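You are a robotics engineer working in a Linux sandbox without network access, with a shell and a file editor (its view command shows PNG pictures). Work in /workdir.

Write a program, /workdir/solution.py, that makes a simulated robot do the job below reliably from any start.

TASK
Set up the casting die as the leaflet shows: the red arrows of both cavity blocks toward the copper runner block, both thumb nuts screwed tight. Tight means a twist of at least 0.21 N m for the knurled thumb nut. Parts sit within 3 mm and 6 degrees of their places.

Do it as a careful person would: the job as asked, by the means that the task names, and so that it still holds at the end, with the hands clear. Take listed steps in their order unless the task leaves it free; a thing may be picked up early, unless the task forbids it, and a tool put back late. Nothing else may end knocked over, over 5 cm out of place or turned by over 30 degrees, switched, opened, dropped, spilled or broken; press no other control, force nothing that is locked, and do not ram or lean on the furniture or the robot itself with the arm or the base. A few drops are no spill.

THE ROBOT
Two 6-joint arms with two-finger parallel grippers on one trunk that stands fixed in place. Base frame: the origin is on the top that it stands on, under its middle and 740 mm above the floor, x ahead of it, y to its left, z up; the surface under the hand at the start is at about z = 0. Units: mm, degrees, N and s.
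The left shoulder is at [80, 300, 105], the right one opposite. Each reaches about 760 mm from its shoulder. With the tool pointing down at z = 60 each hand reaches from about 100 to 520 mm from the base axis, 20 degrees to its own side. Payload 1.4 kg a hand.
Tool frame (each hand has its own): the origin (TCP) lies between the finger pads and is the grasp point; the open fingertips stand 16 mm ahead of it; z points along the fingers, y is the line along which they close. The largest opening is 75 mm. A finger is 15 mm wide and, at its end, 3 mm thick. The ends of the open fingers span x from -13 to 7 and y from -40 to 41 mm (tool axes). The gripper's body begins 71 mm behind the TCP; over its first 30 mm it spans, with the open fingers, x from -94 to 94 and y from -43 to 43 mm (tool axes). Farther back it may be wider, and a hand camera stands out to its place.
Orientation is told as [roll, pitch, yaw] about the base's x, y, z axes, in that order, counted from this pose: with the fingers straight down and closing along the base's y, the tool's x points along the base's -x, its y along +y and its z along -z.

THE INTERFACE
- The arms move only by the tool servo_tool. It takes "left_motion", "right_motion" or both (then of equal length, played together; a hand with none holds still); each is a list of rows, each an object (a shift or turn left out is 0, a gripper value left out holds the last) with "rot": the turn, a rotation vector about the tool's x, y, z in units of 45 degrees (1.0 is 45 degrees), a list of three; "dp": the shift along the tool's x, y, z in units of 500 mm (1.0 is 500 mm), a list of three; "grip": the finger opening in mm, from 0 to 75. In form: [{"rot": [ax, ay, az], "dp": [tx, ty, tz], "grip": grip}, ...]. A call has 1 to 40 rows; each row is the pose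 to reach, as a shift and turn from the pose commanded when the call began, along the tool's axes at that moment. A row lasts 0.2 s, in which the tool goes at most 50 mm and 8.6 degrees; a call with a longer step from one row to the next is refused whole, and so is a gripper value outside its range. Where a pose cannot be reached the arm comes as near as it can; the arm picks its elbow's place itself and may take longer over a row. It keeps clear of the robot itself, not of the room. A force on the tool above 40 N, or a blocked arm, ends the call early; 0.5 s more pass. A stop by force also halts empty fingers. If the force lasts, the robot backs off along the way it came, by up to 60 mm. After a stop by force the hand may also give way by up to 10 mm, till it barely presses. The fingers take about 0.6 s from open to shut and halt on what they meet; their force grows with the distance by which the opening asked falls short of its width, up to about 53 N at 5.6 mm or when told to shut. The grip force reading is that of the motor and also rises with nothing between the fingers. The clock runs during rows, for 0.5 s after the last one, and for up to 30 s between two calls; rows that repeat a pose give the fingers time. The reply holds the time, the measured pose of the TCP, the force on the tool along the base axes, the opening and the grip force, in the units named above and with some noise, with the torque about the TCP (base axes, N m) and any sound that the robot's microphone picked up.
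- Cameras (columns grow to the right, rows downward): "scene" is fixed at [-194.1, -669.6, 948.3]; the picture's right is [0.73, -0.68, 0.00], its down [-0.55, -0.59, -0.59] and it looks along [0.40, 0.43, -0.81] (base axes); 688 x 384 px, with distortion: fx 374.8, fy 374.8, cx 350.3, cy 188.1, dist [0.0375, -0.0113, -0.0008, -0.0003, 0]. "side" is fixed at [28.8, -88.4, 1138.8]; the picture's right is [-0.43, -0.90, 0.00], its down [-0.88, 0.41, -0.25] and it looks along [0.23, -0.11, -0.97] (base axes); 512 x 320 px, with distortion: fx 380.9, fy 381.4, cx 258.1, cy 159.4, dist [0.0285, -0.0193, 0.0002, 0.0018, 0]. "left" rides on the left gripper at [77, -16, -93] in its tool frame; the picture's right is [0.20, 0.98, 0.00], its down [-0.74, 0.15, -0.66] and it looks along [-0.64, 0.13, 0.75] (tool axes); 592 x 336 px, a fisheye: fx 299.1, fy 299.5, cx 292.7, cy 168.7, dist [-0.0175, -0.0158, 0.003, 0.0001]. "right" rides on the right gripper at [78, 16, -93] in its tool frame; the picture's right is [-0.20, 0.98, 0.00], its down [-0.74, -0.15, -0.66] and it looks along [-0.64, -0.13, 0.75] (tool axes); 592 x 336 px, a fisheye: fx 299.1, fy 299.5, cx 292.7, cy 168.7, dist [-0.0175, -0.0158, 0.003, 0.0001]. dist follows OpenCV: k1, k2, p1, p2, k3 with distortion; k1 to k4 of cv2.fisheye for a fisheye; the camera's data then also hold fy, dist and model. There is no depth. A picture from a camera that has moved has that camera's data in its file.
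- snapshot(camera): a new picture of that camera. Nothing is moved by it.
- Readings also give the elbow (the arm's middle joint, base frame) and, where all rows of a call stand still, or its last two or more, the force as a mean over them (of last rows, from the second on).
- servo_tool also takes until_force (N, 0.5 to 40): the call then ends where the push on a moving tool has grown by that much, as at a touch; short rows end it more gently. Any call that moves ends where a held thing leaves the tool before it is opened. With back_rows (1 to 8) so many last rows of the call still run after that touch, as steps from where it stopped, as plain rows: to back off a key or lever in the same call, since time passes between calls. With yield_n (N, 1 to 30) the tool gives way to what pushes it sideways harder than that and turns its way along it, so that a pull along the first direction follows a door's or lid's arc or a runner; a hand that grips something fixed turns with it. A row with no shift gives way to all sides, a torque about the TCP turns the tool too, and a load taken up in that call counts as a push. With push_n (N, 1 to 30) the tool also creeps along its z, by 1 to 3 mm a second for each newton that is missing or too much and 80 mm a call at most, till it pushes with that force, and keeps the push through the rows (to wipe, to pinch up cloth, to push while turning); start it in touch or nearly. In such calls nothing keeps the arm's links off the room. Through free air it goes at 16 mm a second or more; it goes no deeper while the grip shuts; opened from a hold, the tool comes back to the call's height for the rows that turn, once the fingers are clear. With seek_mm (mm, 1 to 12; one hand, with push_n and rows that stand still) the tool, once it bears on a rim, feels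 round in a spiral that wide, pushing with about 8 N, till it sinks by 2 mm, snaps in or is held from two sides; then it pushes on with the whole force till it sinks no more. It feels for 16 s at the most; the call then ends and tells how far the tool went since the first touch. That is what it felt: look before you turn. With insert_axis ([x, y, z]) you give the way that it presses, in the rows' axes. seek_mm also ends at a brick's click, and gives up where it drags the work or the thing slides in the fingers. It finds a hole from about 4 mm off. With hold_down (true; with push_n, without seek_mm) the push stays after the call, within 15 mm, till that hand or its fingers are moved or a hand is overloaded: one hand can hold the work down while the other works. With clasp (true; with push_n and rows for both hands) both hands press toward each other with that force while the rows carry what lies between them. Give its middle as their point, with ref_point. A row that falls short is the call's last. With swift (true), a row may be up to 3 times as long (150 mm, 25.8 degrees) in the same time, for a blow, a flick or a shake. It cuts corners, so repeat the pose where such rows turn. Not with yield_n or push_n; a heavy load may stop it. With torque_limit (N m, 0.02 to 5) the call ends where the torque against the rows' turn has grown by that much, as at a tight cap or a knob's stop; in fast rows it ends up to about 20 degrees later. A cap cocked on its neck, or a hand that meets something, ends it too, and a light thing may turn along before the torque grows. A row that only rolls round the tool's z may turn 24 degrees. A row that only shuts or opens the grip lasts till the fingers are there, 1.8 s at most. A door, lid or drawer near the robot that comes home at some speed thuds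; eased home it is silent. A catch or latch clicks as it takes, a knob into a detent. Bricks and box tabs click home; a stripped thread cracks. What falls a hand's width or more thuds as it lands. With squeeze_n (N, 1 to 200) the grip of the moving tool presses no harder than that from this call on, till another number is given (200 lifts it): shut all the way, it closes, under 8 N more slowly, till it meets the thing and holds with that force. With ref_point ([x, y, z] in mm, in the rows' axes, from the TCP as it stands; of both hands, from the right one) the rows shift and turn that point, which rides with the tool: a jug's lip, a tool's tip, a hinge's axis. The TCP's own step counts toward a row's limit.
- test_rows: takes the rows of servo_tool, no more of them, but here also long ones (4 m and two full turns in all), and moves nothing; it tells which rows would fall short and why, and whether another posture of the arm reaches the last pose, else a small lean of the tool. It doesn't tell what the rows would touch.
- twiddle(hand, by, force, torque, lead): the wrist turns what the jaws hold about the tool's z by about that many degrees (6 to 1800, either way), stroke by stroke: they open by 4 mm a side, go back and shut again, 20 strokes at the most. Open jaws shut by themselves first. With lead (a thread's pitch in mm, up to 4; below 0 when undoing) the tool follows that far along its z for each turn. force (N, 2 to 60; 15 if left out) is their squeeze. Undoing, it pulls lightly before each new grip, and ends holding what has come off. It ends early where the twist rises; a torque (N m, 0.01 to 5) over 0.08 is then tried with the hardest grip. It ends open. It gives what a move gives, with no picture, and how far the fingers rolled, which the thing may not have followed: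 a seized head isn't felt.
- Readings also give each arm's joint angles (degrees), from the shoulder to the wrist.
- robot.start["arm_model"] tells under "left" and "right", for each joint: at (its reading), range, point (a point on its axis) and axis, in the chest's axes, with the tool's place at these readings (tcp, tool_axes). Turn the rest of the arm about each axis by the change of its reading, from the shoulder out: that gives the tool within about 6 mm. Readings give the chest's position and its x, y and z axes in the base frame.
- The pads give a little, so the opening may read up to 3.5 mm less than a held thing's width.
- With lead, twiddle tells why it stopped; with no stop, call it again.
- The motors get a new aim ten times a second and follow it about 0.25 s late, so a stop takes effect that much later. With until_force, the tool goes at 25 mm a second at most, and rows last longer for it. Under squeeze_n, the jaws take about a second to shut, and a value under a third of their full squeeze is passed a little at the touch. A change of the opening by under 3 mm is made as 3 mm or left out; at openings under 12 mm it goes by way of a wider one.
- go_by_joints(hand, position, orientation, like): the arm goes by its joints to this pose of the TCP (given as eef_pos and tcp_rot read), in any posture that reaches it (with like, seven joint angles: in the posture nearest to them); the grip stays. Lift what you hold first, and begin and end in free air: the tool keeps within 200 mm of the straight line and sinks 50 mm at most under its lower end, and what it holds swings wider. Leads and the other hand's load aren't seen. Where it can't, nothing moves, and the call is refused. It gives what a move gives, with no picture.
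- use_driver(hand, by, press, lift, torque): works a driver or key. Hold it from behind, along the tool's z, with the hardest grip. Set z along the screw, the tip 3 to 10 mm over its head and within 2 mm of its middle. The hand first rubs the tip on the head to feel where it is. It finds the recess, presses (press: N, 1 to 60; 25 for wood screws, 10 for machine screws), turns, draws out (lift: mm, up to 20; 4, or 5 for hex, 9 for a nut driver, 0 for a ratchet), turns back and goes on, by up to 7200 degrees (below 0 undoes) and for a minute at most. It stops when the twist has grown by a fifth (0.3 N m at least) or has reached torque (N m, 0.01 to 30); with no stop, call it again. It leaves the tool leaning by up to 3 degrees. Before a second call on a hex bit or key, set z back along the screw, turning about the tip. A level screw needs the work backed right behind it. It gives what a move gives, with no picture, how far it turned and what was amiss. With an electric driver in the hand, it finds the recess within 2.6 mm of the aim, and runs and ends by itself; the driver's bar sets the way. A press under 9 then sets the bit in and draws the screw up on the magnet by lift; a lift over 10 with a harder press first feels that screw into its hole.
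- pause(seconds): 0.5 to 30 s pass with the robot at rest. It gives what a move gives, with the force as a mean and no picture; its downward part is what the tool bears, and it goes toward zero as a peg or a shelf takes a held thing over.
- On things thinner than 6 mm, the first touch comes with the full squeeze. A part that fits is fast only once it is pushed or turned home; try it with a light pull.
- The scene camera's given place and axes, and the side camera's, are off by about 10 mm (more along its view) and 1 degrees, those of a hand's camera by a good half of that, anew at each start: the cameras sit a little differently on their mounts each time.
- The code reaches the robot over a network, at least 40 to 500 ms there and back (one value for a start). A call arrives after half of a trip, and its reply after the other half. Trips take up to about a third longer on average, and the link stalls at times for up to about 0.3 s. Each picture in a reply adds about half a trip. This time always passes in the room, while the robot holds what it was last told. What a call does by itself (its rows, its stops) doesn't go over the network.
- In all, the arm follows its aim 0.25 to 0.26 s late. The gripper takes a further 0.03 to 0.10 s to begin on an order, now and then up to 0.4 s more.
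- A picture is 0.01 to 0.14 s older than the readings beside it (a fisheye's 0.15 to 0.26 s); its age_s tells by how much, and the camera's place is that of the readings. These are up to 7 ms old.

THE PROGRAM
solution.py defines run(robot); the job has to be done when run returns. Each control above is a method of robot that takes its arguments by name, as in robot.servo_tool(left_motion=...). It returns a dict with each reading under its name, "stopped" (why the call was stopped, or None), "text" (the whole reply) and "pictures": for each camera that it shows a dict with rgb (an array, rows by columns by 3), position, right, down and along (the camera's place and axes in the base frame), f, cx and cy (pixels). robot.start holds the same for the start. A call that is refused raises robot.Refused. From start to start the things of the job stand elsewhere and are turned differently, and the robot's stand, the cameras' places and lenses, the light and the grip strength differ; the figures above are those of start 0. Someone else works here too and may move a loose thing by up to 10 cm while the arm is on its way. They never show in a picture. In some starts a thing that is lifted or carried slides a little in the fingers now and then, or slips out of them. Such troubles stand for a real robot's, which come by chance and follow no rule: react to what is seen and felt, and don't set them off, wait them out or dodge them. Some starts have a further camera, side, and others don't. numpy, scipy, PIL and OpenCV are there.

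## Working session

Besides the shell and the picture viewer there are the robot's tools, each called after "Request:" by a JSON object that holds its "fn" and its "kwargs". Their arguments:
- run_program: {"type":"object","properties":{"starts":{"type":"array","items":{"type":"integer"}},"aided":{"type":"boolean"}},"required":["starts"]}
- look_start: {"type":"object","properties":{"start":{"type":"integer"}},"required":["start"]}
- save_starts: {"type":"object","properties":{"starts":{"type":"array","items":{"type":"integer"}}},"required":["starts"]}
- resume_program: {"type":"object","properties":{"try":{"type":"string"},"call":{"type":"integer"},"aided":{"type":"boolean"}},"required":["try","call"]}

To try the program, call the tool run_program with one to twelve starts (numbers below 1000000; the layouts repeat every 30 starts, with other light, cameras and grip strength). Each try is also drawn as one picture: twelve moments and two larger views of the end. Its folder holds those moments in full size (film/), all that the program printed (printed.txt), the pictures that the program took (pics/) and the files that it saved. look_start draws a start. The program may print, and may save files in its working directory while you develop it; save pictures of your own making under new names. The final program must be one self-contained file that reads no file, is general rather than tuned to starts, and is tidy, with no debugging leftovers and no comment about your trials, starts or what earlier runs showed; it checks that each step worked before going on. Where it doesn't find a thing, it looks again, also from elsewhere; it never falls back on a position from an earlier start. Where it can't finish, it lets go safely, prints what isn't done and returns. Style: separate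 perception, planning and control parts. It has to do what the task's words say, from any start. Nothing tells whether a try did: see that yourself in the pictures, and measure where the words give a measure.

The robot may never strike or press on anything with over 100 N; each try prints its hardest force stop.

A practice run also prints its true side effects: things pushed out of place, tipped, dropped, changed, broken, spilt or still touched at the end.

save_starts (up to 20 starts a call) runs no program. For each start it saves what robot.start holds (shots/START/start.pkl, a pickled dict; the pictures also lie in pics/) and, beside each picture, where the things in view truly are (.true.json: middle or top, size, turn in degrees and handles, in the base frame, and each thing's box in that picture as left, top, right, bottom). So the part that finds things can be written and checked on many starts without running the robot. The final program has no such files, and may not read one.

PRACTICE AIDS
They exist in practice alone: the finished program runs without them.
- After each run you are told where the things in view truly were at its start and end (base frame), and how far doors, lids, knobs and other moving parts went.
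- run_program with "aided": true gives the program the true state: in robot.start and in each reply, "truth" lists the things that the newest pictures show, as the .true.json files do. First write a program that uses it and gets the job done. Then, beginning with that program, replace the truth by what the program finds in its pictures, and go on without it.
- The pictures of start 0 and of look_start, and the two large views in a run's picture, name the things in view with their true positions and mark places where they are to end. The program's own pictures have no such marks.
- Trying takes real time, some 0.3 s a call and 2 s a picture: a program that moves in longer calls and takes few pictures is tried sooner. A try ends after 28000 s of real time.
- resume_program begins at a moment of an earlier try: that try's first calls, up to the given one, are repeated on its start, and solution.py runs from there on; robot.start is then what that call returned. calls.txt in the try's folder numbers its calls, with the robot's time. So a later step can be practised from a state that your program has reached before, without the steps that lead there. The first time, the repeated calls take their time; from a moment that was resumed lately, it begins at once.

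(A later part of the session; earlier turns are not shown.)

```bash
cd /workdir && cat src/24_kinds.py src/26_die.py src/36_finder.py src/38_eyes.py src/39_bench.py
```

```text
@dataclass(eq=False)
class Kind:
    """A sort of thing on the bench. Its frame is at the middle of its foot, x along the die."""
    name: str
    shape: Shape
    count: int
    colour: str
    size: tuple
    period: float                # the turn about z after which it looks the same; 0 if it is round
    weight: float = 0.0
    grip_height: float = 0.0     # where the pads take it, above its foot
    bite: float = 0.0            # how far the fingertips reach past that point
    closings: tuple = (0,)       # the turns of the hand in which it can be taken; 0 closes along its y
    rests: tuple = ((0, 0),)     # the tilts about y and x in which it may lie
    least_support: float = 0.4   # the share of its edges that a picture has to bear out

    @property
    def round(self):
        return self.period == 0

    @property
    def middle(self):
        return np.array([0, 0, self.size[2] / 2])

    def equivalents(self, pose):
        """The poses that look the same as this one."""
        return [pose @ turn(z=angle) for angle in np.arange(0, 360, self.period or 15)]

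    def resting(self, rest, x, y, yaw, floor=0.0):
        """Its pose when it lies in one of its rests (tilts about y and x), its middle over x, y."""
        attitude = turn(z=yaw) @ turn(y=rest[0]) @ turn(x=rest[1]) @ shift(*-self.middle)
        return shift(x, y, floor - apply(attitude, self.shape.corners)[:, 2].min()) @ attitude


BOLSTER = Kind("bolster", bolster_shape(), 1, "grey", (270, 90, 22), 180)
STAND = Kind("pin stand", stand_shape(), 1, "brown", (220, 52, 22), 180)
PLATE = Kind("clamp plate", plate_shape(), 1, "blue", (264, 52, 12), 180, 5.0, 7.5, 4.5)
COPPER = Kind("copper runner block", copper_shape(), 1, "copper", (28, 50, 38), 180, 5.0, 29, 9, (0, 90))
CAVITY = Kind("cavity block", cavity_shape(), 2, "pale", (69.8, 49.4, 20), 360, 5.2, 14.5, 5, (0, 180))
CORE = Kind("slot core", core_shape(), 2, "brass", (37.4, 15.4, 19), 180, 0.9, 14, 4, (0, 90))
COVER = Kind("cover block", cover_shape(), 2, "dark", (69.1, 49.8, 12), 180, 2.6, 7.5, 4)
PILLAR = Kind("guide pillar", turned_shape([(4, 0, 2, 5), (5, 2, 60, 5), (5, 60, 62, 4)], 0), 2, "pale", (10, 10, 62), 0, 0.4, 52, 8,
              least_support=0.33)
BUSH = Kind("sprue bush", turned_shape([(7, 0, 11.5, 7), (13.7, 11.5, 24, 13.7)], 9.7), 1, "brass",
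            (27.4, 27.4, 24), 0, 0.5, 18.5, 3.5, rests=((0, 0), (90, 0), (60, 0)))
CONE = Kind("pouring cone", turned_shape([(8.3, 0, 12, 8.3), (20.7, 20.7, 36, 20.7)], 17.2), 1, "pale",
            (41.4, 41.4, 36), 0, 0.5, 29, 7, rests=((0, 0), (90, 0), (59, 0)))
WASHER = Kind("thick washer", turned_shape([(9.9, 0, 11.7, 9.9)], 4.5), 2, "pale", (19.8, 19.8, 12), 0, 0.2, 7.5, 4,
              least_support=0.37)
NUT = Kind("thumb nut", turned_shape([(7.5, 0, 5, 7.5), (14.7, 5, 14, 14.7)], 4.4), 2, "brass",
           (29, 29, 14), 0, 0.5, 9, 5.5)

LANDMARKS = (BOLSTER, PLATE, STAND)
LOOSE = (COPPER, CAVITY, CORE, COVER, BUSH, CONE, WASHER, NUT)
# ======================================================================================
# Models: the die
# ======================================================================================


@dataclass
class Stage:
    """A moment of fitting a part, told in the frame of its seat."""
    place: tuple
    lean: tuple = (0, 0)         # how far its sides toward x and y are lowered, in degrees
    push: tuple = (0, 0, 0)
    stay: int = 0
    ceiling: float = np.inf      # a part that is still higher than this afterwards is caught on something

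    @property
    def pose(self):
        return shift(*self.place) @ turn(-self.lean[1], self.lean[0])

    def mapped(self, matrix, lean_share):
        return replace(self, place=(*matrix @ self.place[:2], self.place[2]), lean=lean_share * matrix @ self.lean,
                       push=(*matrix @ self.push[:2], self.push[2]))


def entry(height, lean, slide, back=2.0):
    """The fits are close and have no lead-in. So the part comes down leaning and a little short of its
    place, its low edge dips in, and it is slid on till the walls have lined it up."""
    return [Stage((*-back * np.sign(slide), height - 3.5), lean, stay=1),
            Stage((0, 0, height - 2), lean, (*slide, -2.5), 6)]


def upright(height, slide=(0, 0)):
    return [Stage((0, 0, height), (0, 0), (*slide, -2.5), 2, height + 3.5)]


def home(ceiling=1.8):
    return [Stage((0, 0, 0), (0, 0), (0, 0, -5), 4, ceiling)]


def centred():
    """The end of a loose fit, where nothing but the hand keeps the part in the middle."""
    return home(np.inf) + [Stage((0, 0, 0), (0, 0), (0, 0, -0.7), 4, 3)]


EITHER_SIDE = [np.diag([1, y]) for y in (1, -1)]
ANY_CORNER = [np.diag([x, y]) for x in (1, -1) for y in (1, -1)]
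ANY_WAY = [turn(z=angle)[:2, :2] for angle in range(0, 360, 45)]


@dataclass(eq=False)
class Seat:
    """A part's place on the bolster. Its x points toward the middle of the die."""
    kind: Kind
    x: float
    z: float
    lane: list                   # points that lead down to just over the die
    stages: list
    variants: list               # the mirrorings and turns in which the stages can be played
    body: object = None

    @property
    def pose(self):
        return flat(self.x, 0, 180 if self.x > 0 else 0, self.z)


def leaflet():
    """The steps of the leaflet after the bolster, each with the seats that it fills."""
    def pair(kind, x, *more):
        return [Seat(kind, x, *more), Seat(kind, -x, *more)]

    against_copper = [Stage((0, -2, 11), (0, 5), (1, 0, 0), 2), Stage((0, -2, 5), (0, 5), (1, 0, -1.5)),
                      Stage((0, 0, 4), (0, 5), (0.7, 2, -2.5), 6)]
    onto_stud = entry(30, (-12, 0), (1.0, 0), 2.0) + upright(24, (0.5, 0))
    return [
        [Seat(COPPER, 0, 10, [(0, 0, 40), (0, 0, 22)],
              entry(12, (8, 5), (0.5, 2)) + entry(6, (8, 1), (2, 0.5), 1.0) + upright(1, (1, 0)) + home(), ANY_CORNER)],
        pair(CAVITY, 49.5, 16, [(14, 0, 56), (-4, 0, 44), (-4, 0, 17)], against_copper + upright(1) + home(), EITHER_SIDE),
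        pair(CORE, 49.5, 28, [(0, 0, 38), (0, 0, 18)],
             entry(5.8, (4, 10), (1.3, 1.3), 1.5) + upright(1, (0.5, 0.5)) + home(), ANY_CORNER),
        pair(COVER, 49.5, 36, [(9, 0, 34), (0, 0, 22)], [Stage((-0.5, 0, 9), (-3.5, 0), (0, 0, -2), 4)] + home(), EITHER_SIDE[:1]),
        pair(PILLAR, PILLAR_X, 6, [(-10, 0, 42), (0, 0, 26)],
             entry(16, (10, 0), (1.0, 0), 2.0) + upright(10, (0.5, 0)) + home(4), ANY_WAY),
        [Seat(PLATE, 0, 48, [(0, 0, 62), (0, 0, 52)],
              entry(42, (0, -9), (0, 2), 1.5) + upright(34, (0, 0.7)) + upright(15) + home(), EITHER_SIDE)],
        [Seat(BUSH, 0, 48, [(0, 0, 45), (0, 0, 21)], entry(12, (8, 0), (0.7, 0), 1.0) + upright(5) + centred(), ANY_WAY)],
        [Seat(CONE, 0, 65, [(0, 0, 38), (0, 0, 17)], entry(7, (6, 0), (0.7, 0), 1.0) + upright(1) + centred(), ANY_WAY)],
        pair(WASHER, STUD_X, 60, [(0, 0, 50), (0, 0, 39)], onto_stud + centred(), ANY_WAY),
        pair(NUT, STUD_X, 72, [(0, 0, 38), (0, 0, 27)], entry(18, (-10, 0), (1.0, 0), 2.0) + upright(12) + upright(6.5), ANY_WAY),
    ]
# ======================================================================================
# Perception: finding things that are not followed yet
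# ======================================================================================


@dataclass
class Sighting:
    kind: Kind
    rest: tuple
    pose: np.ndarray
    score: float
    picture: Picture
    match: Match

    @property
    def middle(self):
        return apply(self.pose, self.kind.middle)


def on_level(camera, rays, z):
    """Where rays given in the camera's frame meet a level plane."""
    rays = rays @ camera[:3, :3].T
    return camera[:2, 3] + rays[..., :2] * ((z - camera[2, 3]) / np.minimum(rays[..., 2], -0.05))[..., None]


def patches(mask, least=25):
    """The outlines of a mask's connected patches."""
    mask = cv2.morphologyEx(mask.astype(np.uint8), cv2.MORPH_CLOSE, np.ones((3, 3)))
    contours, _ = cv2.findContours(cv2.morphologyEx(mask, cv2.MORPH_OPEN, np.ones((2, 2))),
                                   cv2.RETR_EXTERNAL, cv2.CHAIN_APPROX_NONE)
    return [contour for contour in contours if cv2.contourArea(contour) >= least]


def shadow_of(kind, pose, eye, level):
    """The outline that a thing throws on a level plane as seen from `eye`."""
    corners = apply(pose, kind.shape.corners[kind.shape.corners[:, 2] <= kind.size[2] + 0.1])
    points = eye[:2] + (corners[:, :2] - eye[:2]) * ((level - eye[2]) / (corners[:, 2:] - eye[2]))
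    return cv2.convexHull(points.astype(np.float32))[:, 0]


def place_outline(picture, camera, colours, patch, kind, rest, floor):
    """Slides and turns a thing's outline over a patch of its colour: the best pose and its score, or None."""
    eye, level = camera[:3, 3], floor + kind.size[2] / 2
    border = on_level(camera, picture.rays(patch[:, 0]), level)
    middle = (border.min(axis=0) + border.max(axis=0)) / 2
    area = cv2.contourArea(shadow_of(kind, kind.resting(rest, *middle, 0, floor), eye, level))
    if length(middle - eye[:2]) > 2.2 * (eye[2] - level) or not 0.3 < cv2.contourArea(border.astype(np.float32)) / area < 3.5:
        return None

    cell = area ** 0.5 / 18
    reach = int((length(kind.size) * 0.5 + kind.size[2] * 0.6) / cell) + 4
    low, high = border.min(axis=0) - reach * cell, border.max(axis=0) + reach * cell
    grid = np.stack(np.meshgrid(*(np.arange(a, b, cell) for a, b in zip(low, high)), [level]), axis=-1)[:, :, 0]
    pixels = picture.project(apply(inverse(camera), grid))
    filled = cv2.drawContours(colours[kind.colour].astype(np.uint8), [patch], 0, 1, -1) > 0
    inside = picture.sample(np.select([filled, colours["wood"], picture.blind], [1, -1, 0], -0.2).astype(np.float32), pixels)
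    outside = picture.sample(np.select([filled, colours["wood"], picture.blind], [-1, 1, 0], 0.5).astype(np.float32), pixels)

    upright = rest == (0, 0)
    yaws = [0.0] if kind.round and upright else np.arange(0, 360 if kind.round else 180, 4 if kind in LANDMARKS else 12)
    best = (0.0, None)
    for yaw in yaws:
        outline = (shadow_of(kind, kind.resting(rest, *middle, yaw, floor), eye, level) - middle) / cell + reach
        core = cv2.fillConvexPoly(np.zeros((2 * reach + 1,) * 2, np.float32), (outline * 16 + 0.5).astype(np.int32), 1, shift=4)
        ring = cv2.dilate(core, np.ones((7, 7))) - core
        scores = (cv2.matchTemplate(inside, core / core.sum(), cv2.TM_CCORR)
                  + cv2.matchTemplate(outside, ring / max(ring.sum(), 1), cv2.TM_CCORR)) / 2
        _, score, _, place = cv2.minMaxLoc(scores)
        if score > best[0]:
            best = (score, kind.resting(rest, *(low + (np.array(place) + reach) * cell), yaw, floor))
    return best if best[0] > 0.4 else None
# ======================================================================================
# Perception: keeping the world up to date
# ======================================================================================


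def backed(sightings):
    """Each sighting with its score raised by the best two that agree with it from other pictures."""
    for sighting in sightings:
        others = sorted((other.score for other in sightings
                         if other.kind is sighting.kind and other.rest == sighting.rest and other.picture is not sighting.picture
                         and length(other.middle - sighting.middle) < 9), reverse=True)
        yield sighting, sighting.score + 0.25 * sum(others[:2])


class Eyes:
    """Reads pictures into the world."""

    def __init__(self, world):
        self.world = world

    def enter(self, picture):
        """Sets the world to the picture's posture and blinds the pixels that the fingers cover."""
        world, side = self.world, picture.side
        world.set_posture(side, *picture.posture)
        view = world.view(side, world.fingers[side])[0]
        fingers = picture.silhouette(finger_shape(picture.gap, inverse(view)[:3, 3]), view)
        picture.blind = (cv2.dilate(fingers, np.ones((5, 5))) | picture.rim) > 0
        picture.grey = (cv2.erode(fingers, np.ones((9, 9))) > picture.rim)

    def find_fingers(self, picture):
        """Learns from the fingers' outlines how the camera sits on the hand."""
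        world, side = self.world, picture.side
        world.set_posture(side, *picture.posture)
        picture.blind = picture.rim > 0
        picture.blind[285:] = True
        view, covariance = world.expect(side, world.fingers[side])
        shape = finger_shape(picture.gap, inverse(view)[:3, 3])
        shape.solids = []
        start = view
        for scale in (1.0, 0.2):
            start = start @ from_twist(Edges(picture, shape, start, ()).search(covariance * scale, 45))
        world.absorb(side, world.fingers[side], match_shape(picture, shape, view, covariance, start=start))

    def blockers(self, picture, view, kind, body=None):
        """The followed bodies that may hide a part of a thing, with their poses in the camera's frame."""
        camera = inverse(self.world.camera(picture.side)[0])
        middle, found = apply(view, kind.middle), []
        for other in self.world.bodies:
            other_view = camera @ self.world.pose(other)
            centre = apply(other_view, other.kind.middle)
            share = np.clip(centre @ middle / (middle @ middle), 0, 1)
            if other is not body and length(centre - share * middle) < (length(kind.size) + length(other.kind.size)) / 2:
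                found.append((other.kind.shape, other_view))
        return found

    def match(self, picture, body):
        """Matches a body where it is expected, and farther round if that fits badly; None if it hardly shows."""
        best = None
        for leeway in (0, 0.9):
            view, covariance = self.world.expect(picture.side, body, leeway)
            middle = apply(view, body.kind.middle)
            if middle[2] < 0.3 * length(middle) or length(middle) > 520:
                return None
            match = match_shape(picture, body.kind.shape, view, covariance, self.blockers(picture, view, body.kind, body))
            if match and (match.seen > 0.3 or match.count > 40) and (not best or match.support > best.support + 0.08):
                best = match
            if not best or best.support > 0.66:
                break
        return best

    def follow(self, picture, bodies):
        """Takes in where the picture shows these bodies. Returns whether it does, for each that it ought to show."""
        shown = {}
        for body in bodies:
            match = self.match(picture, body)
            if match:
                shown[body] = match.support > body.kind.least_support and self.world.absorb(picture.side, body, match)
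                if shown[body] and body.kind is CAVITY and not body.fitted and body.parent is None:
                    self.read_arrows(picture, body)
        return shown

    def sight(self, picture, kinds):
        """Everything in the picture that may be a thing of these kinds."""
        camera, colours = self.world.camera(picture.side)[0], picture.colours(picture.grey)
        sightings = []
        for kind in kinds:
            for patch, rest in itertools.product(patches(colours[kind.colour]), kind.rests):
                floor = self.floor_under(picture, camera, patch, kind)
                placed = place_outline(picture, camera, colours, patch, kind, rest, floor)
                if placed:
                    view, covariance = self.world.expect_at(picture.side, kind, placed[1])
                    match = match_shape(picture, kind.shape, view, covariance, within=4 if kind in LANDMARKS else 2)
                    if match:
                        sightings.append(Sighting(kind, rest, placed[1], placed[0] * match.support, picture, match))
        return sightings

    def floor_under(self, picture, camera, patch, kind):
        """The height of what a thing stands on: the bench, or the plate if that still lies there."""
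        for plate in self.world.of_kind(PLATE):
            if kind in LOOSE and plate.parent is None:
                z = PLATE.size[2] + kind.size[2] * 0.6
                spot = on_level(camera, picture.rays(patch[:, 0].mean(axis=0)), z)
                if np.all(np.abs(apply(inverse(self.world.pose(plate)), (*spot, z))[:2]) < np.array(PLATE.size[:2]) / 2):
                    return PLATE.size[2]
        return 0.0

    def take_landmarks(self, pictures, kinds):
        """Starts following the big things, best sightings first; they also reveal the arms' errors."""
        world, sightings, first = self.world, [], not self.world.bodies
        for picture in pictures if kinds else []:
            self.enter(picture)
            sightings += self.sight(picture, kinds)
        for sighting in sorted(sightings, key=lambda sighting: -sighting.match.support * sighting.match.seen):
            if sighting.match.support > 0.58 and sighting.match.seen > 0.5:
                self.enter(sighting.picture)
                self.confirm((world.of_kind(sighting.kind) or [world.add(sighting.kind, sighting.pose)])[0], sighting)
        if first:
            world.loosen(4)
            for picture in pictures:
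                self.enter(picture)
                self.follow(picture, world.bodies)

    def confirm(self, body, sighting):
        """Takes a sighting in as one of this body, which may be followed half a turn round."""
        match = sighting.match
        if not body.kind.round and abs(wrap(yaw_of(sighting.pose) - yaw_of(self.world.pose(body)))) > 90:
            flip = adjoint(turn(z=180))
            match = replace(match, view=match.view @ turn(z=180), information=flip.T @ match.information @ flip,
                            pull=flip.T @ match.pull)
        self.world.absorb(sighting.picture.side, body, match)

    def take_loose(self, pictures, kinds):
        """Adds the missing bodies of these kinds that the pictures show best."""
        world, sightings = self.world, []
        for picture in pictures:
            self.enter(picture)
            sightings += [sighting for sighting in self.sight(picture, kinds) if not self.on_robot(sighting.middle)]
        for sighting, backing in sorted(backed(sightings), key=lambda pair: -pair[1]):
            if backing > 0.42 and world.missing([sighting.kind]) and self.vacant(sighting):
                self.enter(sighting.picture)
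                self.confirm(world.add(sighting.kind, sighting.pose), sighting)

    def on_robot(self, point):
        return length(point[:2]) < 55 or any(chain.radius(point) < 55 for chain in self.world.chains.values())

    def vacant(self, sighting, but=None):
        """Whether no followed body is where this thing was sighted."""
        for body in self.world.bodies:
            local = apply(inverse(self.world.pose(body)), sighting.middle)
            room = 0 if body.kind is PLATE else min(sighting.kind.size[:2]) * 0.3
            if body is not but and ConvexHull(body.kind.shape.corners[:, :2]).equations.dot((*local[:2], 1)).max() < room \
                    and local[2] < body.kind.size[2] + 2 + 3 * room:
                return False
        return True

    def take_pillars(self, pictures):
        """Looks into each hole of the stand for the pillars that are still missing."""
        world = self.world
        for stand in world.of_kind(STAND) if world.missing([PILLAR]) else []:
            spots = [world.pose(stand) @ shift(x, 0, STAND_FLOOR) for x in STAND_HOLES]
            supports = [[] for _ in spots]
            for picture in pictures:
                self.enter(picture)
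                view, covariance = world.expect(picture.side, stand)
                for x, support in zip(STAND_HOLES, supports):
                    spot = shift(x, 0, STAND_FLOOR)
                    carry = adjoint(inverse(spot))
                    doubt = carry @ covariance @ carry.T + doubt_about(PILLAR, spot, IN_STAND)
                    match = match_shape(picture, PILLAR.shape, view @ spot, doubt, [(STAND.shape, view)])
                    if match and match.seen > 0.5 and length(match.view[:3, 3]) < 420:
                        support.append(match.support)
            scores = [np.sum(support) / (len(support) + 0.3) for support in supports]
            for index in np.argsort(scores)[::-1]:
                taken = any(length((world.pose(body) - spots[index])[:3, 3]) < 20 for body in world.of_kind(PILLAR))
                if scores[index] > 0.24 and not taken and world.missing([PILLAR]):
                    world.add(PILLAR, spots[index], stand, IN_STAND)

    def read_arrows(self, picture, body):
        """Votes on which end of a cavity block its red arrows are at, and turns its frame to them."""
        view = self.world.view(picture.side, body)[0]
        redness = cv2.GaussianBlur(np.log((picture.rgb[..., 0] + 6) / (picture.rgb[..., 1] + 6)), (0, 0), 1.0)
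        top = CAVITY.shape.points * (0.8, 0.8, 0) + (0, 0, CAVITY.size[2])
        plain = np.median(picture.lookup(redness, picture.project(apply(view, top))))
        for end in (1, -1):
            pixels = picture.project(apply(view, ARROW_SPOTS * (end, 1, 1)))
            red = (picture.lookup(redness, pixels) - plain > 0.15)[picture.shows(pixels)]
            body.arrow_votes += end * (2 * red.sum() - len(red))
        if body.arrow_votes < 0:
            self.world.flip(body)
            body.arrow_votes *= -1
class Bench:
    """A map of where the bench's wood shows, and of where something stands that is not followed."""

    CELL = 10.0

    def __init__(self):
        self.xs, self.ys = np.arange(-250, 850, self.CELL), np.arange(-1100, 1100, self.CELL)
        self.cells = np.stack(np.meshgrid(self.xs, self.ys, [0.0], indexing="ij"), axis=-1)[:, :, 0]
        self.wood = np.zeros(self.cells.shape[:2], bool)
        self.other, self.top = np.zeros_like(self.wood), np.zeros_like(self.wood)
        self.heights = np.zeros(self.wood.shape)
        self.ahead, self.right, self.left = 450.0, -420.0, 420.0

    def forget(self):
        self.wood[:] = self.other[:] = False

    def take(self, picture, world):
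        camera = inverse(world.camera(picture.side)[0])
        covered = picture.blind.astype(np.uint8)
        for body in world.bodies:
            view = camera @ world.pose(body)
            if view[2, 3] > 0.3 * length(view[:3, 3]):
                covered |= picture.silhouette(body.kind.shape, view)
        covered = cv2.dilate(covered, np.ones((7, 7))) > 0
        wood = cv2.medianBlur(picture.colours(picture.grey)["wood"].astype(np.uint8), 5) > 0
        points = apply(camera, self.cells)
        pixels = picture.project(points)
        seen = (np.linalg.norm(points, axis=2) < 620) & ~picture.lookup(covered, pixels)
        self.wood |= seen & picture.lookup(wood, pixels)
        self.other |= seen & ~picture.lookup(wood, pixels)
        self.top = cv2.morphologyEx(self.wood.astype(np.uint8), cv2.MORPH_OPEN, np.ones((3, 3))) > 0
        if self.top.any():
            x, y, _ = self.cells[self.top].T
            self.ahead = max(np.percentile(x, 99.5), 450)
            self.right, self.left = min(np.percentile(y, 0.3), -420), max(np.percentile(y, 99.7), 420)

    def find_clutter(self, world):
        """Gives what is neither wood nor followed a height; the wider it is, the higher it may be."""
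        clutter = self.other & ~self.wood
        for foot, reach in [(chain.foot, (60, 125)) for chain in world.chains.values()] + [(np.zeros(3), (70, 70))]:
            clutter &= np.any(np.abs(self.cells - foot)[..., :2] > reach, axis=2)
        clutter[self.xs < 100] = False
        clutter = cv2.morphologyEx(clutter.astype(np.uint8), cv2.MORPH_OPEN, np.ones((2, 2)))
        clutter = cv2.morphologyEx(clutter, cv2.MORPH_CLOSE, np.ones((4, 4))) * (clutter | ~self.top)
        depth = cv2.distanceTransform(clutter, cv2.DIST_L2, 3) * self.CELL
        self.heights = np.where(clutter, np.minimum(10 + 2.2 * depth, 330), 0)

    def index(self, points):
        return tuple(np.round((points[..., axis] - values[0]) / self.CELL).astype(int).clip(0, len(values) - 1)
                     for axis, values in enumerate((self.xs, self.ys)))

    def room(self, points):
        """How far points are from the walls behind and beside the bench, and from unknown things on it."""
        heights = self.heights[self.index(points)]
        over = np.where(heights > 0, points[:, 2] - heights, np.inf)
        return min(over.min(), self.ahead - points[:, 0].max() + 10, points[:, 1].min() - self.right + 10,
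                   self.left - points[:, 1].max() + 10)

    def bare(self, radius):
        """The places round which the wood shows for so far."""
        wood = cv2.morphologyEx(self.wood.astype(np.uint8), cv2.MORPH_CLOSE, np.ones((2, 2)))
        return self.cells[cv2.distanceTransform(wood, cv2.DIST_L2, 3) * self.CELL > radius]
```

```bash
cd /workdir && cat src/34_world.py src/66_screwing.py dev/dbg.py dev/noscrew.py dev/replay.py dev/rec.py
```

```text
# ======================================================================================
# Perception: the filter
# ======================================================================================

SIDES = ("left", "right")
FRICTION_LAG = np.array([0.35, 0.95, 1.0, 0.6, 0.65, 0.6])

# What keeps an arm's true pose from its readings: (mean, standard deviation) of six numbers each.
ARM_ERRORS = {
    "offset": (0, [2, 1, 1, 2, 2, 2.5]),
    "base": (0, [2, 2, 3, 0.7, 0.7, 1]),
    "mount": (0, [3.5, 3.5, 8, 0.4, 0.4, 0.4]),
    "backlash": ([-0.13, -0.02, 0, -0.03, -0.16, -0.25], [0.04, 0.02, 0.02, 0.04, 0.05, 0.08]),
    "sag": ([0, 0.8, 0.5, 4, 4, 4], [0.01, 0.5, 0.5, 2, 2, 2]),
    "play": (0, [0.06, 0.03, 0.03, 0.07, 0.09, 0.13]),
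}
MODEL_DOUBT = np.diag(np.square([0.15, 0.15, 0.2, 0.2, 0.2, 0.1]))
ON_BENCH = np.array([10, 10, 0.1, 0.1, 0.1, 6])
SLID = np.array([4.0, 0.4, 4.0, 1.5, 10.0, 1.5])
IN_STAND = np.array([0.7, 0.7, 0.3, 1.2, 1.2, 0.1])


def opposite(side):
    return SIDES[side == "left"]


def doubt_about(kind, pose, deviation, axes=None):
    """The covariance of a pose that may shift along and turn about given axes through the thing's middle."""
    frame = np.eye(4) if axes is None else axes.copy()
    frame[:3, 3] = apply(pose, kind.middle)
    spread = adjoint(inverse(pose) @ frame) * deviation
    return spread @ spread.T


class Body:
    """A thing whose pose is followed. It rests on the bench (no parent), on a body or in a hand (a side)."""

    def __init__(self, kind, slot):
        self.kind, self.slot = kind, slot
        self.parent, self.origin = None, np.eye(4)
        self.fitted = False
        self.arrow_votes = 0


class World:
    """A Kalman filter over the errors of both arms and the poses of all bodies."""

    def __init__(self, chains, mounts):
        self.chains, self.mounts = chains, mounts
        self.mean, self.covariance = np.zeros(0), np.zeros((0, 0))
        self.errors = {side: {name: self.allot(*prior) for name, prior in ARM_ERRORS.items()} for side in SIDES}
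        self.trunk = trunk_shape([chain.foot for chain in chains.values()])
        self.postures = {}
        self.bodies = []
        self.fingers = {side: Body(None, self.allot(0, 0.3)) for side in SIDES}
        for side, fingers in self.fingers.items():
            fingers.parent = side

    def allot(self, mean, deviation):
        slot = slice(len(self.mean), len(self.mean) + 6)
        self.mean, self.covariance = np.pad(self.mean, (0, 6)), np.pad(self.covariance, (0, 6))
        self.reset(slot, mean, np.diag(np.ones(6) * np.square(deviation)))
        return slot

    def reset(self, slot, mean, covariance):
        self.mean[slot] = mean
        self.covariance[slot] = self.covariance[:, slot] = 0
        self.covariance[slot, slot] = covariance

    def add(self, kind, pose, parent=None, deviation=ON_BENCH):
        body = Body(kind, self.allot(0, 1))
        self.bodies.append(body)
        self.put(body, pose, parent, deviation)
        return body

    def put(self, body, pose, parent=None, deviation=ON_BENCH, axes=None):
        """Starts a body afresh at a pose in the base frame; `deviation` is along the base's axes or `axes`."""
        body.parent, body.origin = parent, inverse(self.frame(parent)[0]) @ pose
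        self.reset(body.slot, 0, doubt_about(body.kind, pose, deviation, axes))

    def shake(self, body, deviation):
        """Allows that a body has moved a little."""
        self.covariance[body.slot, body.slot] += doubt_about(body.kind, self.pose(body), deviation)

    def flip(self, body):
        """Turns a body's frame half round about its z."""
        change = np.eye(len(self.mean))
        change[body.slot, body.slot] = adjoint(turn(z=180))
        body.origin = body.origin @ turn(z=180)
        self.mean, self.covariance = change @ self.mean, change @ self.covariance @ change.T

    def of_kind(self, kind):
        return [body for body in self.bodies if body.kind is kind]

    def missing(self, kinds):
        return [kind for kind in kinds if len(self.of_kind(kind)) < kind.count]

    def lose(self, body):
        """Stops following a body; its origin keeps where it was last."""
        self.put(body, self.pose(body))
        self.bodies.remove(body)

    def set_posture(self, side, joints, lag):
        """Tells where an arm is now. The play in its joints is partly kept over a short move."""
        if side in self.postures:
            kept = np.exp(-np.abs(joints - self.postures[side][0]) / 1.5)
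            slot, scale = self.errors[side]["play"], np.ones(len(self.mean))
            scale[slot] = kept
            self.mean *= scale
            self.covariance *= np.outer(scale, scale)
            self.covariance[slot, slot] += np.diag((1 - kept ** 2) * np.square(ARM_ERRORS["play"][1]))
        self.postures[side] = (np.array(joints), np.clip(lag / FRICTION_LAG, -1, 1))

    def true_forward(self, side, joints, lag=0.0):
        """The tool's true pose at these readings, and the twists of the joints."""
        return self.tool_at(side, joints, lag)[:2]

    def solve(self, side, target, seed=None, margin=3.0):
        """The readings at which the tool truly is at `target`, or None."""
        chain = self.chains[side]
        if seed is None:
            seed = chain.solve(target, margin=-12) if chain.radius(target[:3, 3]) < 720 else None
        return None if seed is None else chain.solve(target, seed, lambda joints: self.true_forward(side, joints), margin)

    def tool_at(self, side, joints, lag):
        chain, errors = self.chains[side], {name: self.mean[slot] for name, slot in self.errors[side].items()}
        pose, twists = chain.forward(joints)
        x, y, _ = apply(pose, (-30, 0, -90))
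        levers = -(twists[2] / RAD + twists[3] * y - twists[4] * x) / 1000
        pose, twists = chain.forward(joints + errors["offset"] + errors["backlash"] * lag + errors["sag"] * levers
                                     + errors["play"])
        base = shift(*chain.foot) @ from_twist(errors["base"]) @ shift(*-chain.foot)
        return base @ pose, adjoint(base) @ twists, levers

    def frame(self, owner):
        """The pose of the bench, a hand or a body, and its twists for a change of each number in the filter."""
        slopes = np.zeros((6, len(self.mean)))
        if owner is None:
            return np.eye(4), slopes
        if owner in SIDES:
            (joints, lag), slots = self.postures[owner], self.errors[owner]
            pose, twists, levers = self.tool_at(owner, joints, lag)
            slopes[:, slots["offset"]] = slopes[:, slots["play"]] = twists
            slopes[:, slots["backlash"]], slopes[:, slots["sag"]] = twists * lag, twists * levers
            slopes[:, slots["base"]] = adjoint(shift(*self.chains[owner].foot))
            return pose, slopes
        pose, slopes = self.frame(owner.parent)
        return self.chained(pose @ owner.origin, slopes, owner.slot)

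    def chained(self, pose, slopes, slot):
        moved = pose @ from_twist(self.mean[slot])
        pivot = pose.copy()
        pivot[:3, 3] = moved[:3, 3]
        slopes[:, slot] = adjoint(pivot)
        return moved, slopes

    def pose(self, owner):
        return self.frame(owner)[0]

    def camera(self, side):
        pose, slopes = self.frame(side)
        return self.chained(pose @ self.mounts[side], slopes, self.errors[side]["mount"])

    def view(self, side, body):
        """A body's pose in a camera's frame, and its slopes in the body's own frame."""
        (camera, camera_slopes), (pose, slopes) = self.camera(side), self.frame(body)
        return inverse(camera) @ pose, adjoint(inverse(pose)) @ (slopes - camera_slopes)

    def leeway(self, side, body):
        """What may put a body well off where a camera expects it: it slid in the hand, or the joints played."""
        more = np.zeros_like(self.covariance)
        if body.parent == side and body.kind:
            more[body.slot, body.slot] = doubt_about(body.kind, self.pose(body), SLID, self.pose(side))
        else:
            slot = self.errors[side]["play"]
            more[slot, slot] = np.diag(np.square(ARM_ERRORS["play"][1])) * 49
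        return more

    def expect(self, side, body, leeway=0.0):
        """A body's pose in a camera's frame and its covariance, with a share of the leeway."""
        view, slopes = self.view(side, body)
        return view, slopes @ (self.covariance + leeway ** 2 * self.leeway(side, body)) @ slopes.T

    def expect_at(self, side, kind, pose):
        """Like `expect`, for a thing that is not followed yet."""
        camera, slopes = self.camera(side)
        slopes = adjoint(inverse(pose)) @ slopes
        return inverse(camera) @ pose, slopes @ self.covariance @ slopes.T + doubt_about(kind, pose, ON_BENCH)

    def make_room_for(self, side, body, match):
        """Allows as much of the leeway as a match needs; False if even all of it can't explain the match."""
        for share in (0, 0.3, 0.6, 1):
            view, covariance = self.expect(side, body, share)
            urge = match.pull + match.information @ to_twist(inverse(view) @ match.view)
            spread = match.information + match.information @ (covariance + MODEL_DOUBT) @ match.information
            if urge @ np.linalg.solve(spread + 1e-3 * np.eye(6), urge) < (16 if share < 1 else 30):
                self.covariance += share ** 2 * self.leeway(side, body)
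                return True
        return False

    def absorb(self, side, body, match):
        """Takes a match in, as an iterated Kalman step, unless it is too surprising."""
        if not self.make_room_for(side, body, match):
            return False
        before = self.mean.copy()
        for _ in range(3):
            view, slopes = self.view(side, body)
            shared = self.covariance @ slopes.T
            gain = shared @ np.linalg.inv(np.eye(6) + match.information @ slopes @ shared)
            misfit = to_twist(inverse(match.view) @ view) + slopes @ (before - self.mean)
            self.mean = before + gain @ (match.pull - match.information @ misfit)
        self.covariance -= gain @ match.information @ shared.T
        self.covariance = (self.covariance + self.covariance.T) / 2
        return True

    def loosen(self, factor):
        """Forgets some of what was learnt, so that new pictures count for more."""
        self.covariance *= factor
# ======================================================================================
# Control: screwing a nut down
# ======================================================================================

THREAD_PITCH = 1.25
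ROLL_STEP = 7.0
LIGHT_SQUEEZE, HARD_SQUEEZE = 11, 46
TIGHT, SURELY_TIGHT = 0.21, 0.32    # N m


class Screwing:
    """Turns a nut that is on its stud, stroke by stroke.

    The pads slip round the nut at about 0.01 N m for each newton of squeeze, so they act as a clutch.
    """

    def __init__(self, hand, seat):
        self.hand, self.arm, self.world, self.seat, self.nut = hand, hand.arm, hand.world, seat, seat.body
        self.twist = 0.0

    @property
    def frame(self):
        return self.world.pose(self.nut.parent) @ self.seat.pose

    @property
    def height(self):
        return (inverse(self.frame) @ self.world.pose(self.nut))[2, 3]

    def tool_for(self, yaw, lift=0.0):
        return self.frame @ shift(z=self.height + lift - 2) @ grasp_of(NUT, yaw, 0)

    def sweep(self):
        """The yaws and postures of the longest clockwise stroke round the nut."""
        side, space = self.hand.side, Space(self.world, self.hand.bench, self.hand.side, self.nut)
        ahead = self.arm.chain.bearing(self.frame[:3, 3]) - yaw_of(self.frame)
        runs = [[]]
        for yaw in ahead + np.arange(128, -129, -ROLL_STEP):
            joints = self.world.solve(side, self.tool_for(yaw), runs[-1][-1][1] if runs[-1] else None, margin=5)
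            if joints is not None and space.room(joints, NUT.size[0] + 14)[0] > 3:
                runs[-1].append((yaw, joints))
            else:
                runs.append([])
        longest = max(runs, key=len)
        if len(longest) < 5:
            raise Trouble(f"the {side} hand has no room to turn the nut")
        return [yaw for yaw, _ in longest], [joints for _, joints in longest]

    @property
    def at_nut(self):
        return length((self.world.pose(self.hand.side) - self.tool_for(0))[:3, 3]) < 12

    def look(self):
        self.world.shake(self.nut, np.array([0, 0, 1.0, 0, 0, 0]))
        self.hand.look(self.nut)

    def reach(self):
        """Brings the open fingers round the nut."""
        yaws, _ = self.sweep()
        yaw = yaws[len(yaws) // 2]
        self.hand.fly(self.hand.posture_for(self.tool_for(yaw, 36), near=False), NUT.size[0] + 14)
        self.look()
        self.hand.settle(self.tool_for(yaw, 22))
        self.look()
        self.hand.settle(self.tool_for(yaw))

    def leave(self):
        if self.at_nut:
            self.hand.ease(shift(z=36) @ self.world.pose(self.hand.side), stride=4, fading=2)

    def wind_back(self):
        """Turns the open hand to the start of a stroke; returns the stroke's postures."""
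        _, postures = self.sweep()
        nearest = np.abs(np.array(postures) - self.arm.goal).max(axis=1).argmin()
        self.hand.check(self.arm.travel(postures[nearest::-1], stride=6.1 * ROLL_STEP))
        self.hand.settle()
        self.look()
        return postures

    def turn(self, postures):
        """Turns through these postures; returns the twist that is felt at the end, or None if the pads let go."""
        finished = self.arm.travel(postures[1:], push=DOWN, stride=6.1 * ROLL_STEP)
        self.hand.sync()
        if not finished:
            return None
        lag = self.arm.goal - self.arm.joints + self.arm.give(self.arm.goal, DOWN)
        by_lag = STIFFNESS * lag @ (postures[-1] - postures[-2]) / ROLL_STEP
        return (by_lag + self.arm.torque[2] - JOINT_FRICTION_TORQUE) / 2

    def let_go(self):
        self.hand.check(self.arm.grip(NUT.size[0] + 11))

    def stroke(self):
        """One light stroke; returns how far that takes a free nut down."""
        postures = self.wind_back()
        self.hand.check(self.arm.grip(0, LIGHT_SQUEEZE))
        self.turn(postures)
        self.let_go()
        return (len(postures) - 1) * ROLL_STEP / 360 * THREAD_PITCH

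    def run_down(self):
        """Runs the nut down to just above its washer."""
        spare = self.height + 6
        while self.height > 2.1:
            spare -= self.stroke()
            if spare < 0:
                raise Trouble("the nut doesn't run down")

    def snug(self):
        self.look()
        left = self.height + 0.6
        while left > 0:
            left -= self.stroke()

    def tighten(self):
        """Turns with a hard grip till a firm twist is felt twice."""
        felt = []
        for squeeze in (HARD_SQUEEZE,) * 3 + (FULL_SQUEEZE,) * 3:
            postures = self.wind_back()
            self.hand.check(self.arm.grip(0, squeeze))
            for first in range(0, len(postures) - 3, 3):
                twist = self.turn(postures[first:first + 4])
                if twist is None:
                    break
                felt.append(twist)
                self.twist = sorted([0.0] + felt[-4:])[-2]
                if self.twist > SURELY_TIGHT:
                    break
            self.let_go()
            if self.twist > SURELY_TIGHT:
                return
        if self.twist < TIGHT:
            raise Trouble("the nut doesn't get tight")
def _wrap(cls,name,after):
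    f=getattr(cls,name)
    def g(s,*a,**k):
        r=f(s,*a,**k);after(s,r,*a,**k);return r
    setattr(cls,name,g)
def _n(): return _R[0].base+len(_R[0].log)
def _fl(x): return '['+' '.join(f'{v:.1f}' for v in x)+']'
_cur=[None]
def _look(s,r,*b):
    if b: draw(s,str(_n()),b)
    L(' ',_n(),'look',sum(r.values()),'/',len(r),' '.join(_ms.get(k,'-') for k in b),'MISS' if b and not r.get(b[0]) else '',_fl(_cur[0].offset()) if _cur[0] else '',f'gap {s.arm.gap} w {s.arm.weight:.1f}')
_ms={}
def _m(s,r,p,b): _ms[b]=f'{r.support:.2f}/{r.seen:.2f}' if r else '-'
_wrap(Eyes,'match',_m)
_hl=Hand.look
def _pre(s,*b):
    f=io.BytesIO();_P(f).dump((0,(s.world,s.side,s.arm.posture,s.arm.gap,b)));open(f'ck_look{_n()+1}.pkl','wb').write(_zl.compress(f.getvalue(),1))
    return _hl(s,*b)
import io
Hand.look=_pre
_wrap(Hand,'look',_look)
def _ease(s,r,*a,**k):
    if _cur[0] and 'push' in k: L('   ',_n(),'stage',_fl(_cur[0].offset()),_fl(s.arm.force))
_wrap(Hand,'ease',_ease)
def _init(s,r,*a): _cur[0]=s
_wrap(Fitting,'__init__',_init)
_take=Hand.take
def _t(s,m):
    _cur[0]=None;L(_n(),'TAKE',m.body.kind.name,m.side,'pitch',round(180-tilt_of(m.grasp)),'cost',round(m.cost,1),round(m.strain,1),'seat' if m.seat else 'relay',_fl(s.world.pose(m.body)[:3,3]));_take(s,m)
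Hand.take=_t
_wrap(Fitting,'attempt',lambda s,r,st:L('  attempt',r,_fl(st[0].lean)))
def L(*a):
    with open('trace.txt','a') as f: print(*a,file=f)
_job=[None]
def _hook(cls,name):
    f=getattr(cls,name)
    def g(s,*a,**k):
        _job[0]=s;save(s,str(_n()));return f(s,*a,**k)
    setattr(cls,name,g)
_hook(Job,'loose')
_rc=Job.recover
def _recover(s,t):
    _cur[0]=None;L(_n(),'TROUBLE',t);print('  at',_n());save((s,t),'t'+str(_n()));return _rc(s,t)
Job.recover=_recover
_wrap(Screwing,'turn',lambda s,r,p:L('   ',_n(),'turn',len(p),r and round(r,2),'h',round(s.height,1),s.arm.torque[2],s.arm.squeeze))
_wrap(Screwing,'__init__',lambda *a:_cur.__setitem__(0,None))
_wrap(Screwing,'tighten',lambda s,r:L(_n(),'TIGHT',round(s.twist,2)))
_wrap(Arm,'hampering',lambda s,r,j,g:r and L(' ',_n(),'hamper',s.side,r,_fl(j)))
_call=Arm.call
def _c(s,*a,**k):
    _call(s,*a,**k)
    if s.reply['stopped']: L(' ',_n(),'STOPPED',s.reply['stopped'])
    m=re.search(r'out of reach.*?\((.*?)\)',s.reply['text'])
    if m: L(' ',_n(),'SHORT',m[1][:90])
    for l in s.reply['text'].split('\n'):
        if re.search('sound|heard|thud|click',l): L(' ',_n(),'SOUND',l[:90])
Arm.call=_c
Screwing.run_down=Screwing.snug=Screwing.tighten=lambda s:None
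def _screw(s,seat,action):
    if action is Screwing.run_down and s.nuts[seat].at_nut: L('  sweep',len(s.nuts[seat].sweep()[0]));s.nuts[seat].leave()
Job.screw=_screw
import sys,os,glob,pickle,cv2,numpy as np
sys.path.insert(0,'/workdir')
from tools_montage import montage
G={'__name__':'solx'}
import types;M=types.ModuleType('solx');sys.modules['solx']=M;G=M.__dict__
exec(compile(open('/workdir/sol.py').read()+'\n'+open('/workdir/dev/rec.py').read(),'sol','exec'),G)
from solx import *
class End(BaseException): pass
class Fake:
    class Refused(Exception): pass
    def __init__(s,run):
        s.dir=glob.glob(f'/workdir/runs/{run}*')[0];s.start,s.log=pickle.load(open(s.dir+'/log.pkl','rb'));s.i=0;s.stop=10**9
        s.first=int(open(s.dir+'/printed.txt').read().split('calls ')[-1].split()[0])-len(s.log)
    def __getattr__(s,name):
        def g(**kw):
            if s.i>=min(s.stop-s.first,len(s.log)): raise End()
            n,k,o=s.log[s.i];s.i+=1;assert n==name,(s.i,n,name)
            o=dict(o);o['pictures']={k:{**p,'rgb':cv2.imdecode(p['rgb'],1)} for k,p in o['pictures'].items()};return o
        return g
def at(run,ck):
    r=Fake(run);G['_R'][0]=r;job=G['restore'](f'{r.dir}/ck_{ck}.pkl');r.i=r.base-r.first;return r,job
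def shots(run):
    """(world state before the look, picture, bodies) saved by dbg"""
    d=glob.glob(f'/workdir/runs/{run}*')[0];return sorted(glob.glob(d+'/ck_look*.pkl'),key=lambda f:int(f.split('look')[-1][:-4]))
def shot(run,n):
    r=Fake(run);G['_R'][0]=r;W,side,posture,gap,bodies=G['restore'](f'{r.dir}/ck_look{n}.pkl')
    p=r.log[n-1-r.first][2]['pictures'][side];p=Picture({**p,'rgb':cv2.imdecode(p['rgb'],1)},side,posture,gap);E=Eyes(W);E.enter(p)
    return W,E,p,bodies
def show(p,items,scale=4,crop=True,pad=25):
    im=cv2.resize(p.rgb[...,::-1].astype(np.uint8),None,fx=scale,fy=scale,interpolation=cv2.INTER_CUBIC);U=[]
    for shape,view,col,*bl in items:
        px=Edges(p,shape,view,bl[0] if bl else ()).pixels;U.append(px)
        for u in px: cv2.circle(im,tuple(np.round(((u+.5)*scale-.5)*16).astype(int).tolist()),16,col,-1,cv2.LINE_AA,4)
    if crop and len(U[0]):
        lo=((U[0].min(0)-pad).clip(0)*scale).astype(int);hi=((U[0].max(0)+pad)*scale).astype(int);im=im[lo[1]:hi[1],lo[0]:hi[0]]
    return im
def rectify(p,view,z,xr,yr,s=10):
    g=np.stack(np.meshgrid(np.arange(-xr,xr,1/s)+.5/s,np.arange(yr,-yr,-1/s)-.5/s,[z]),-1)[:,:,0]
    im=p.sample(p.rgb,p.project(apply(view,g)),cv2.INTER_CUBIC).clip(0,255).astype(np.uint8)[...,::-1].copy()
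    for x in range(-xr//5*5,xr,5):
        for y in range(-yr//5*5,yr,5): cv2.circle(im,(int((x+xr)*s),int((yr-y)*s)),1+(x%10==0 and y%10==0)+(x==0 or y==0),(0,255,0),-1)
    return im
import pickle as _pk, time as _tm, traceback as _tb, zlib as _zl, io as _io
np.set_printoptions(precision=2,suppress=True,linewidth=200)
class _Rec:
    def __init__(s,robot):
        s._r=robot;s.start=robot.start;s.Refused=robot.Refused;s.log=[];s.base=0
    def __getattr__(s,name):
        f=getattr(s._r,name)
        def g(**kw):
            try: o=f(**kw)
            except s.Refused as e:
                s.log.append((name,kw,str(e)));raise
            c=dict(o);c['pictures']={k:{a:(b if a!='rgb' else cv2.imencode('.png',b)[1]) for a,b in p.items()} for k,p in o.get('pictures',{}).items()}
            s.log.append((name,kw,c));return o
        return g
_R=[None]
class _P(_pk.Pickler):
    def persistent_id(s,o):
        if isinstance(o,_Rec): return ('robot',0)
        if isinstance(o,Picture): return ('none',0)
        if isinstance(o,Kind): return ('g',[k for k,v in globals().items() if v is o and k.isupper()][0])
        if isinstance(o,type) and globals().get(o.__name__) is o and o.__module__==Kind.__module__: return ('g',o.__name__)
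class _U(_pk.Unpickler):
    def persistent_load(s,p): return _R[0] if p[0]=='robot' else None if p[0]=='none' else globals()[p[1]]
def save(obj,name):
    n=_R[0].base+len(_R[0].log) if _R[0] else 0
    with open(f'ck_{name}.pkl','wb') as f: _P(f).dump((n,obj))
    return n
def restore(path):
    d=open(path,'rb').read();n,obj=_U(_io.BytesIO(d if d[0]==128 else _zl.decompress(d))).load()
    if _R[0]: _R[0].base=n
    return obj
def draw(hand,name,bodies,scale=2):
    p=hand.last;im=cv2.resize(p.rgb[...,::-1].astype(np.uint8),None,fx=scale,fy=scale,interpolation=cv2.INTER_CUBIC)
    for b in bodies:
        v=hand.world.view(hand.side,b)[0]
        if v[2,3]<10: continue
        for u in Edges(p,b.kind.shape,v,hand.eyes.blockers(p,v,b.kind,b)).pixels: cv2.circle(im,tuple(np.round(((u+.5)*scale-.5)*16).astype(int).tolist()),14,(0,255,0),-1,cv2.LINE_AA,4)
    cv2.imwrite(f'my_{name}.png',im)
_run=globals().get('run')
def run(robot):
    r=_R[0]=_Rec(robot);t=_tm.process_time()
    try: _run(r)
    except Exception: _tb.print_exc()
    finally:
        _pk.dump((robot.start,r.log),open('log.pkl','wb'));print('cpu',round(_tm.process_time()-t),'calls',r.base+len(r.log))
```

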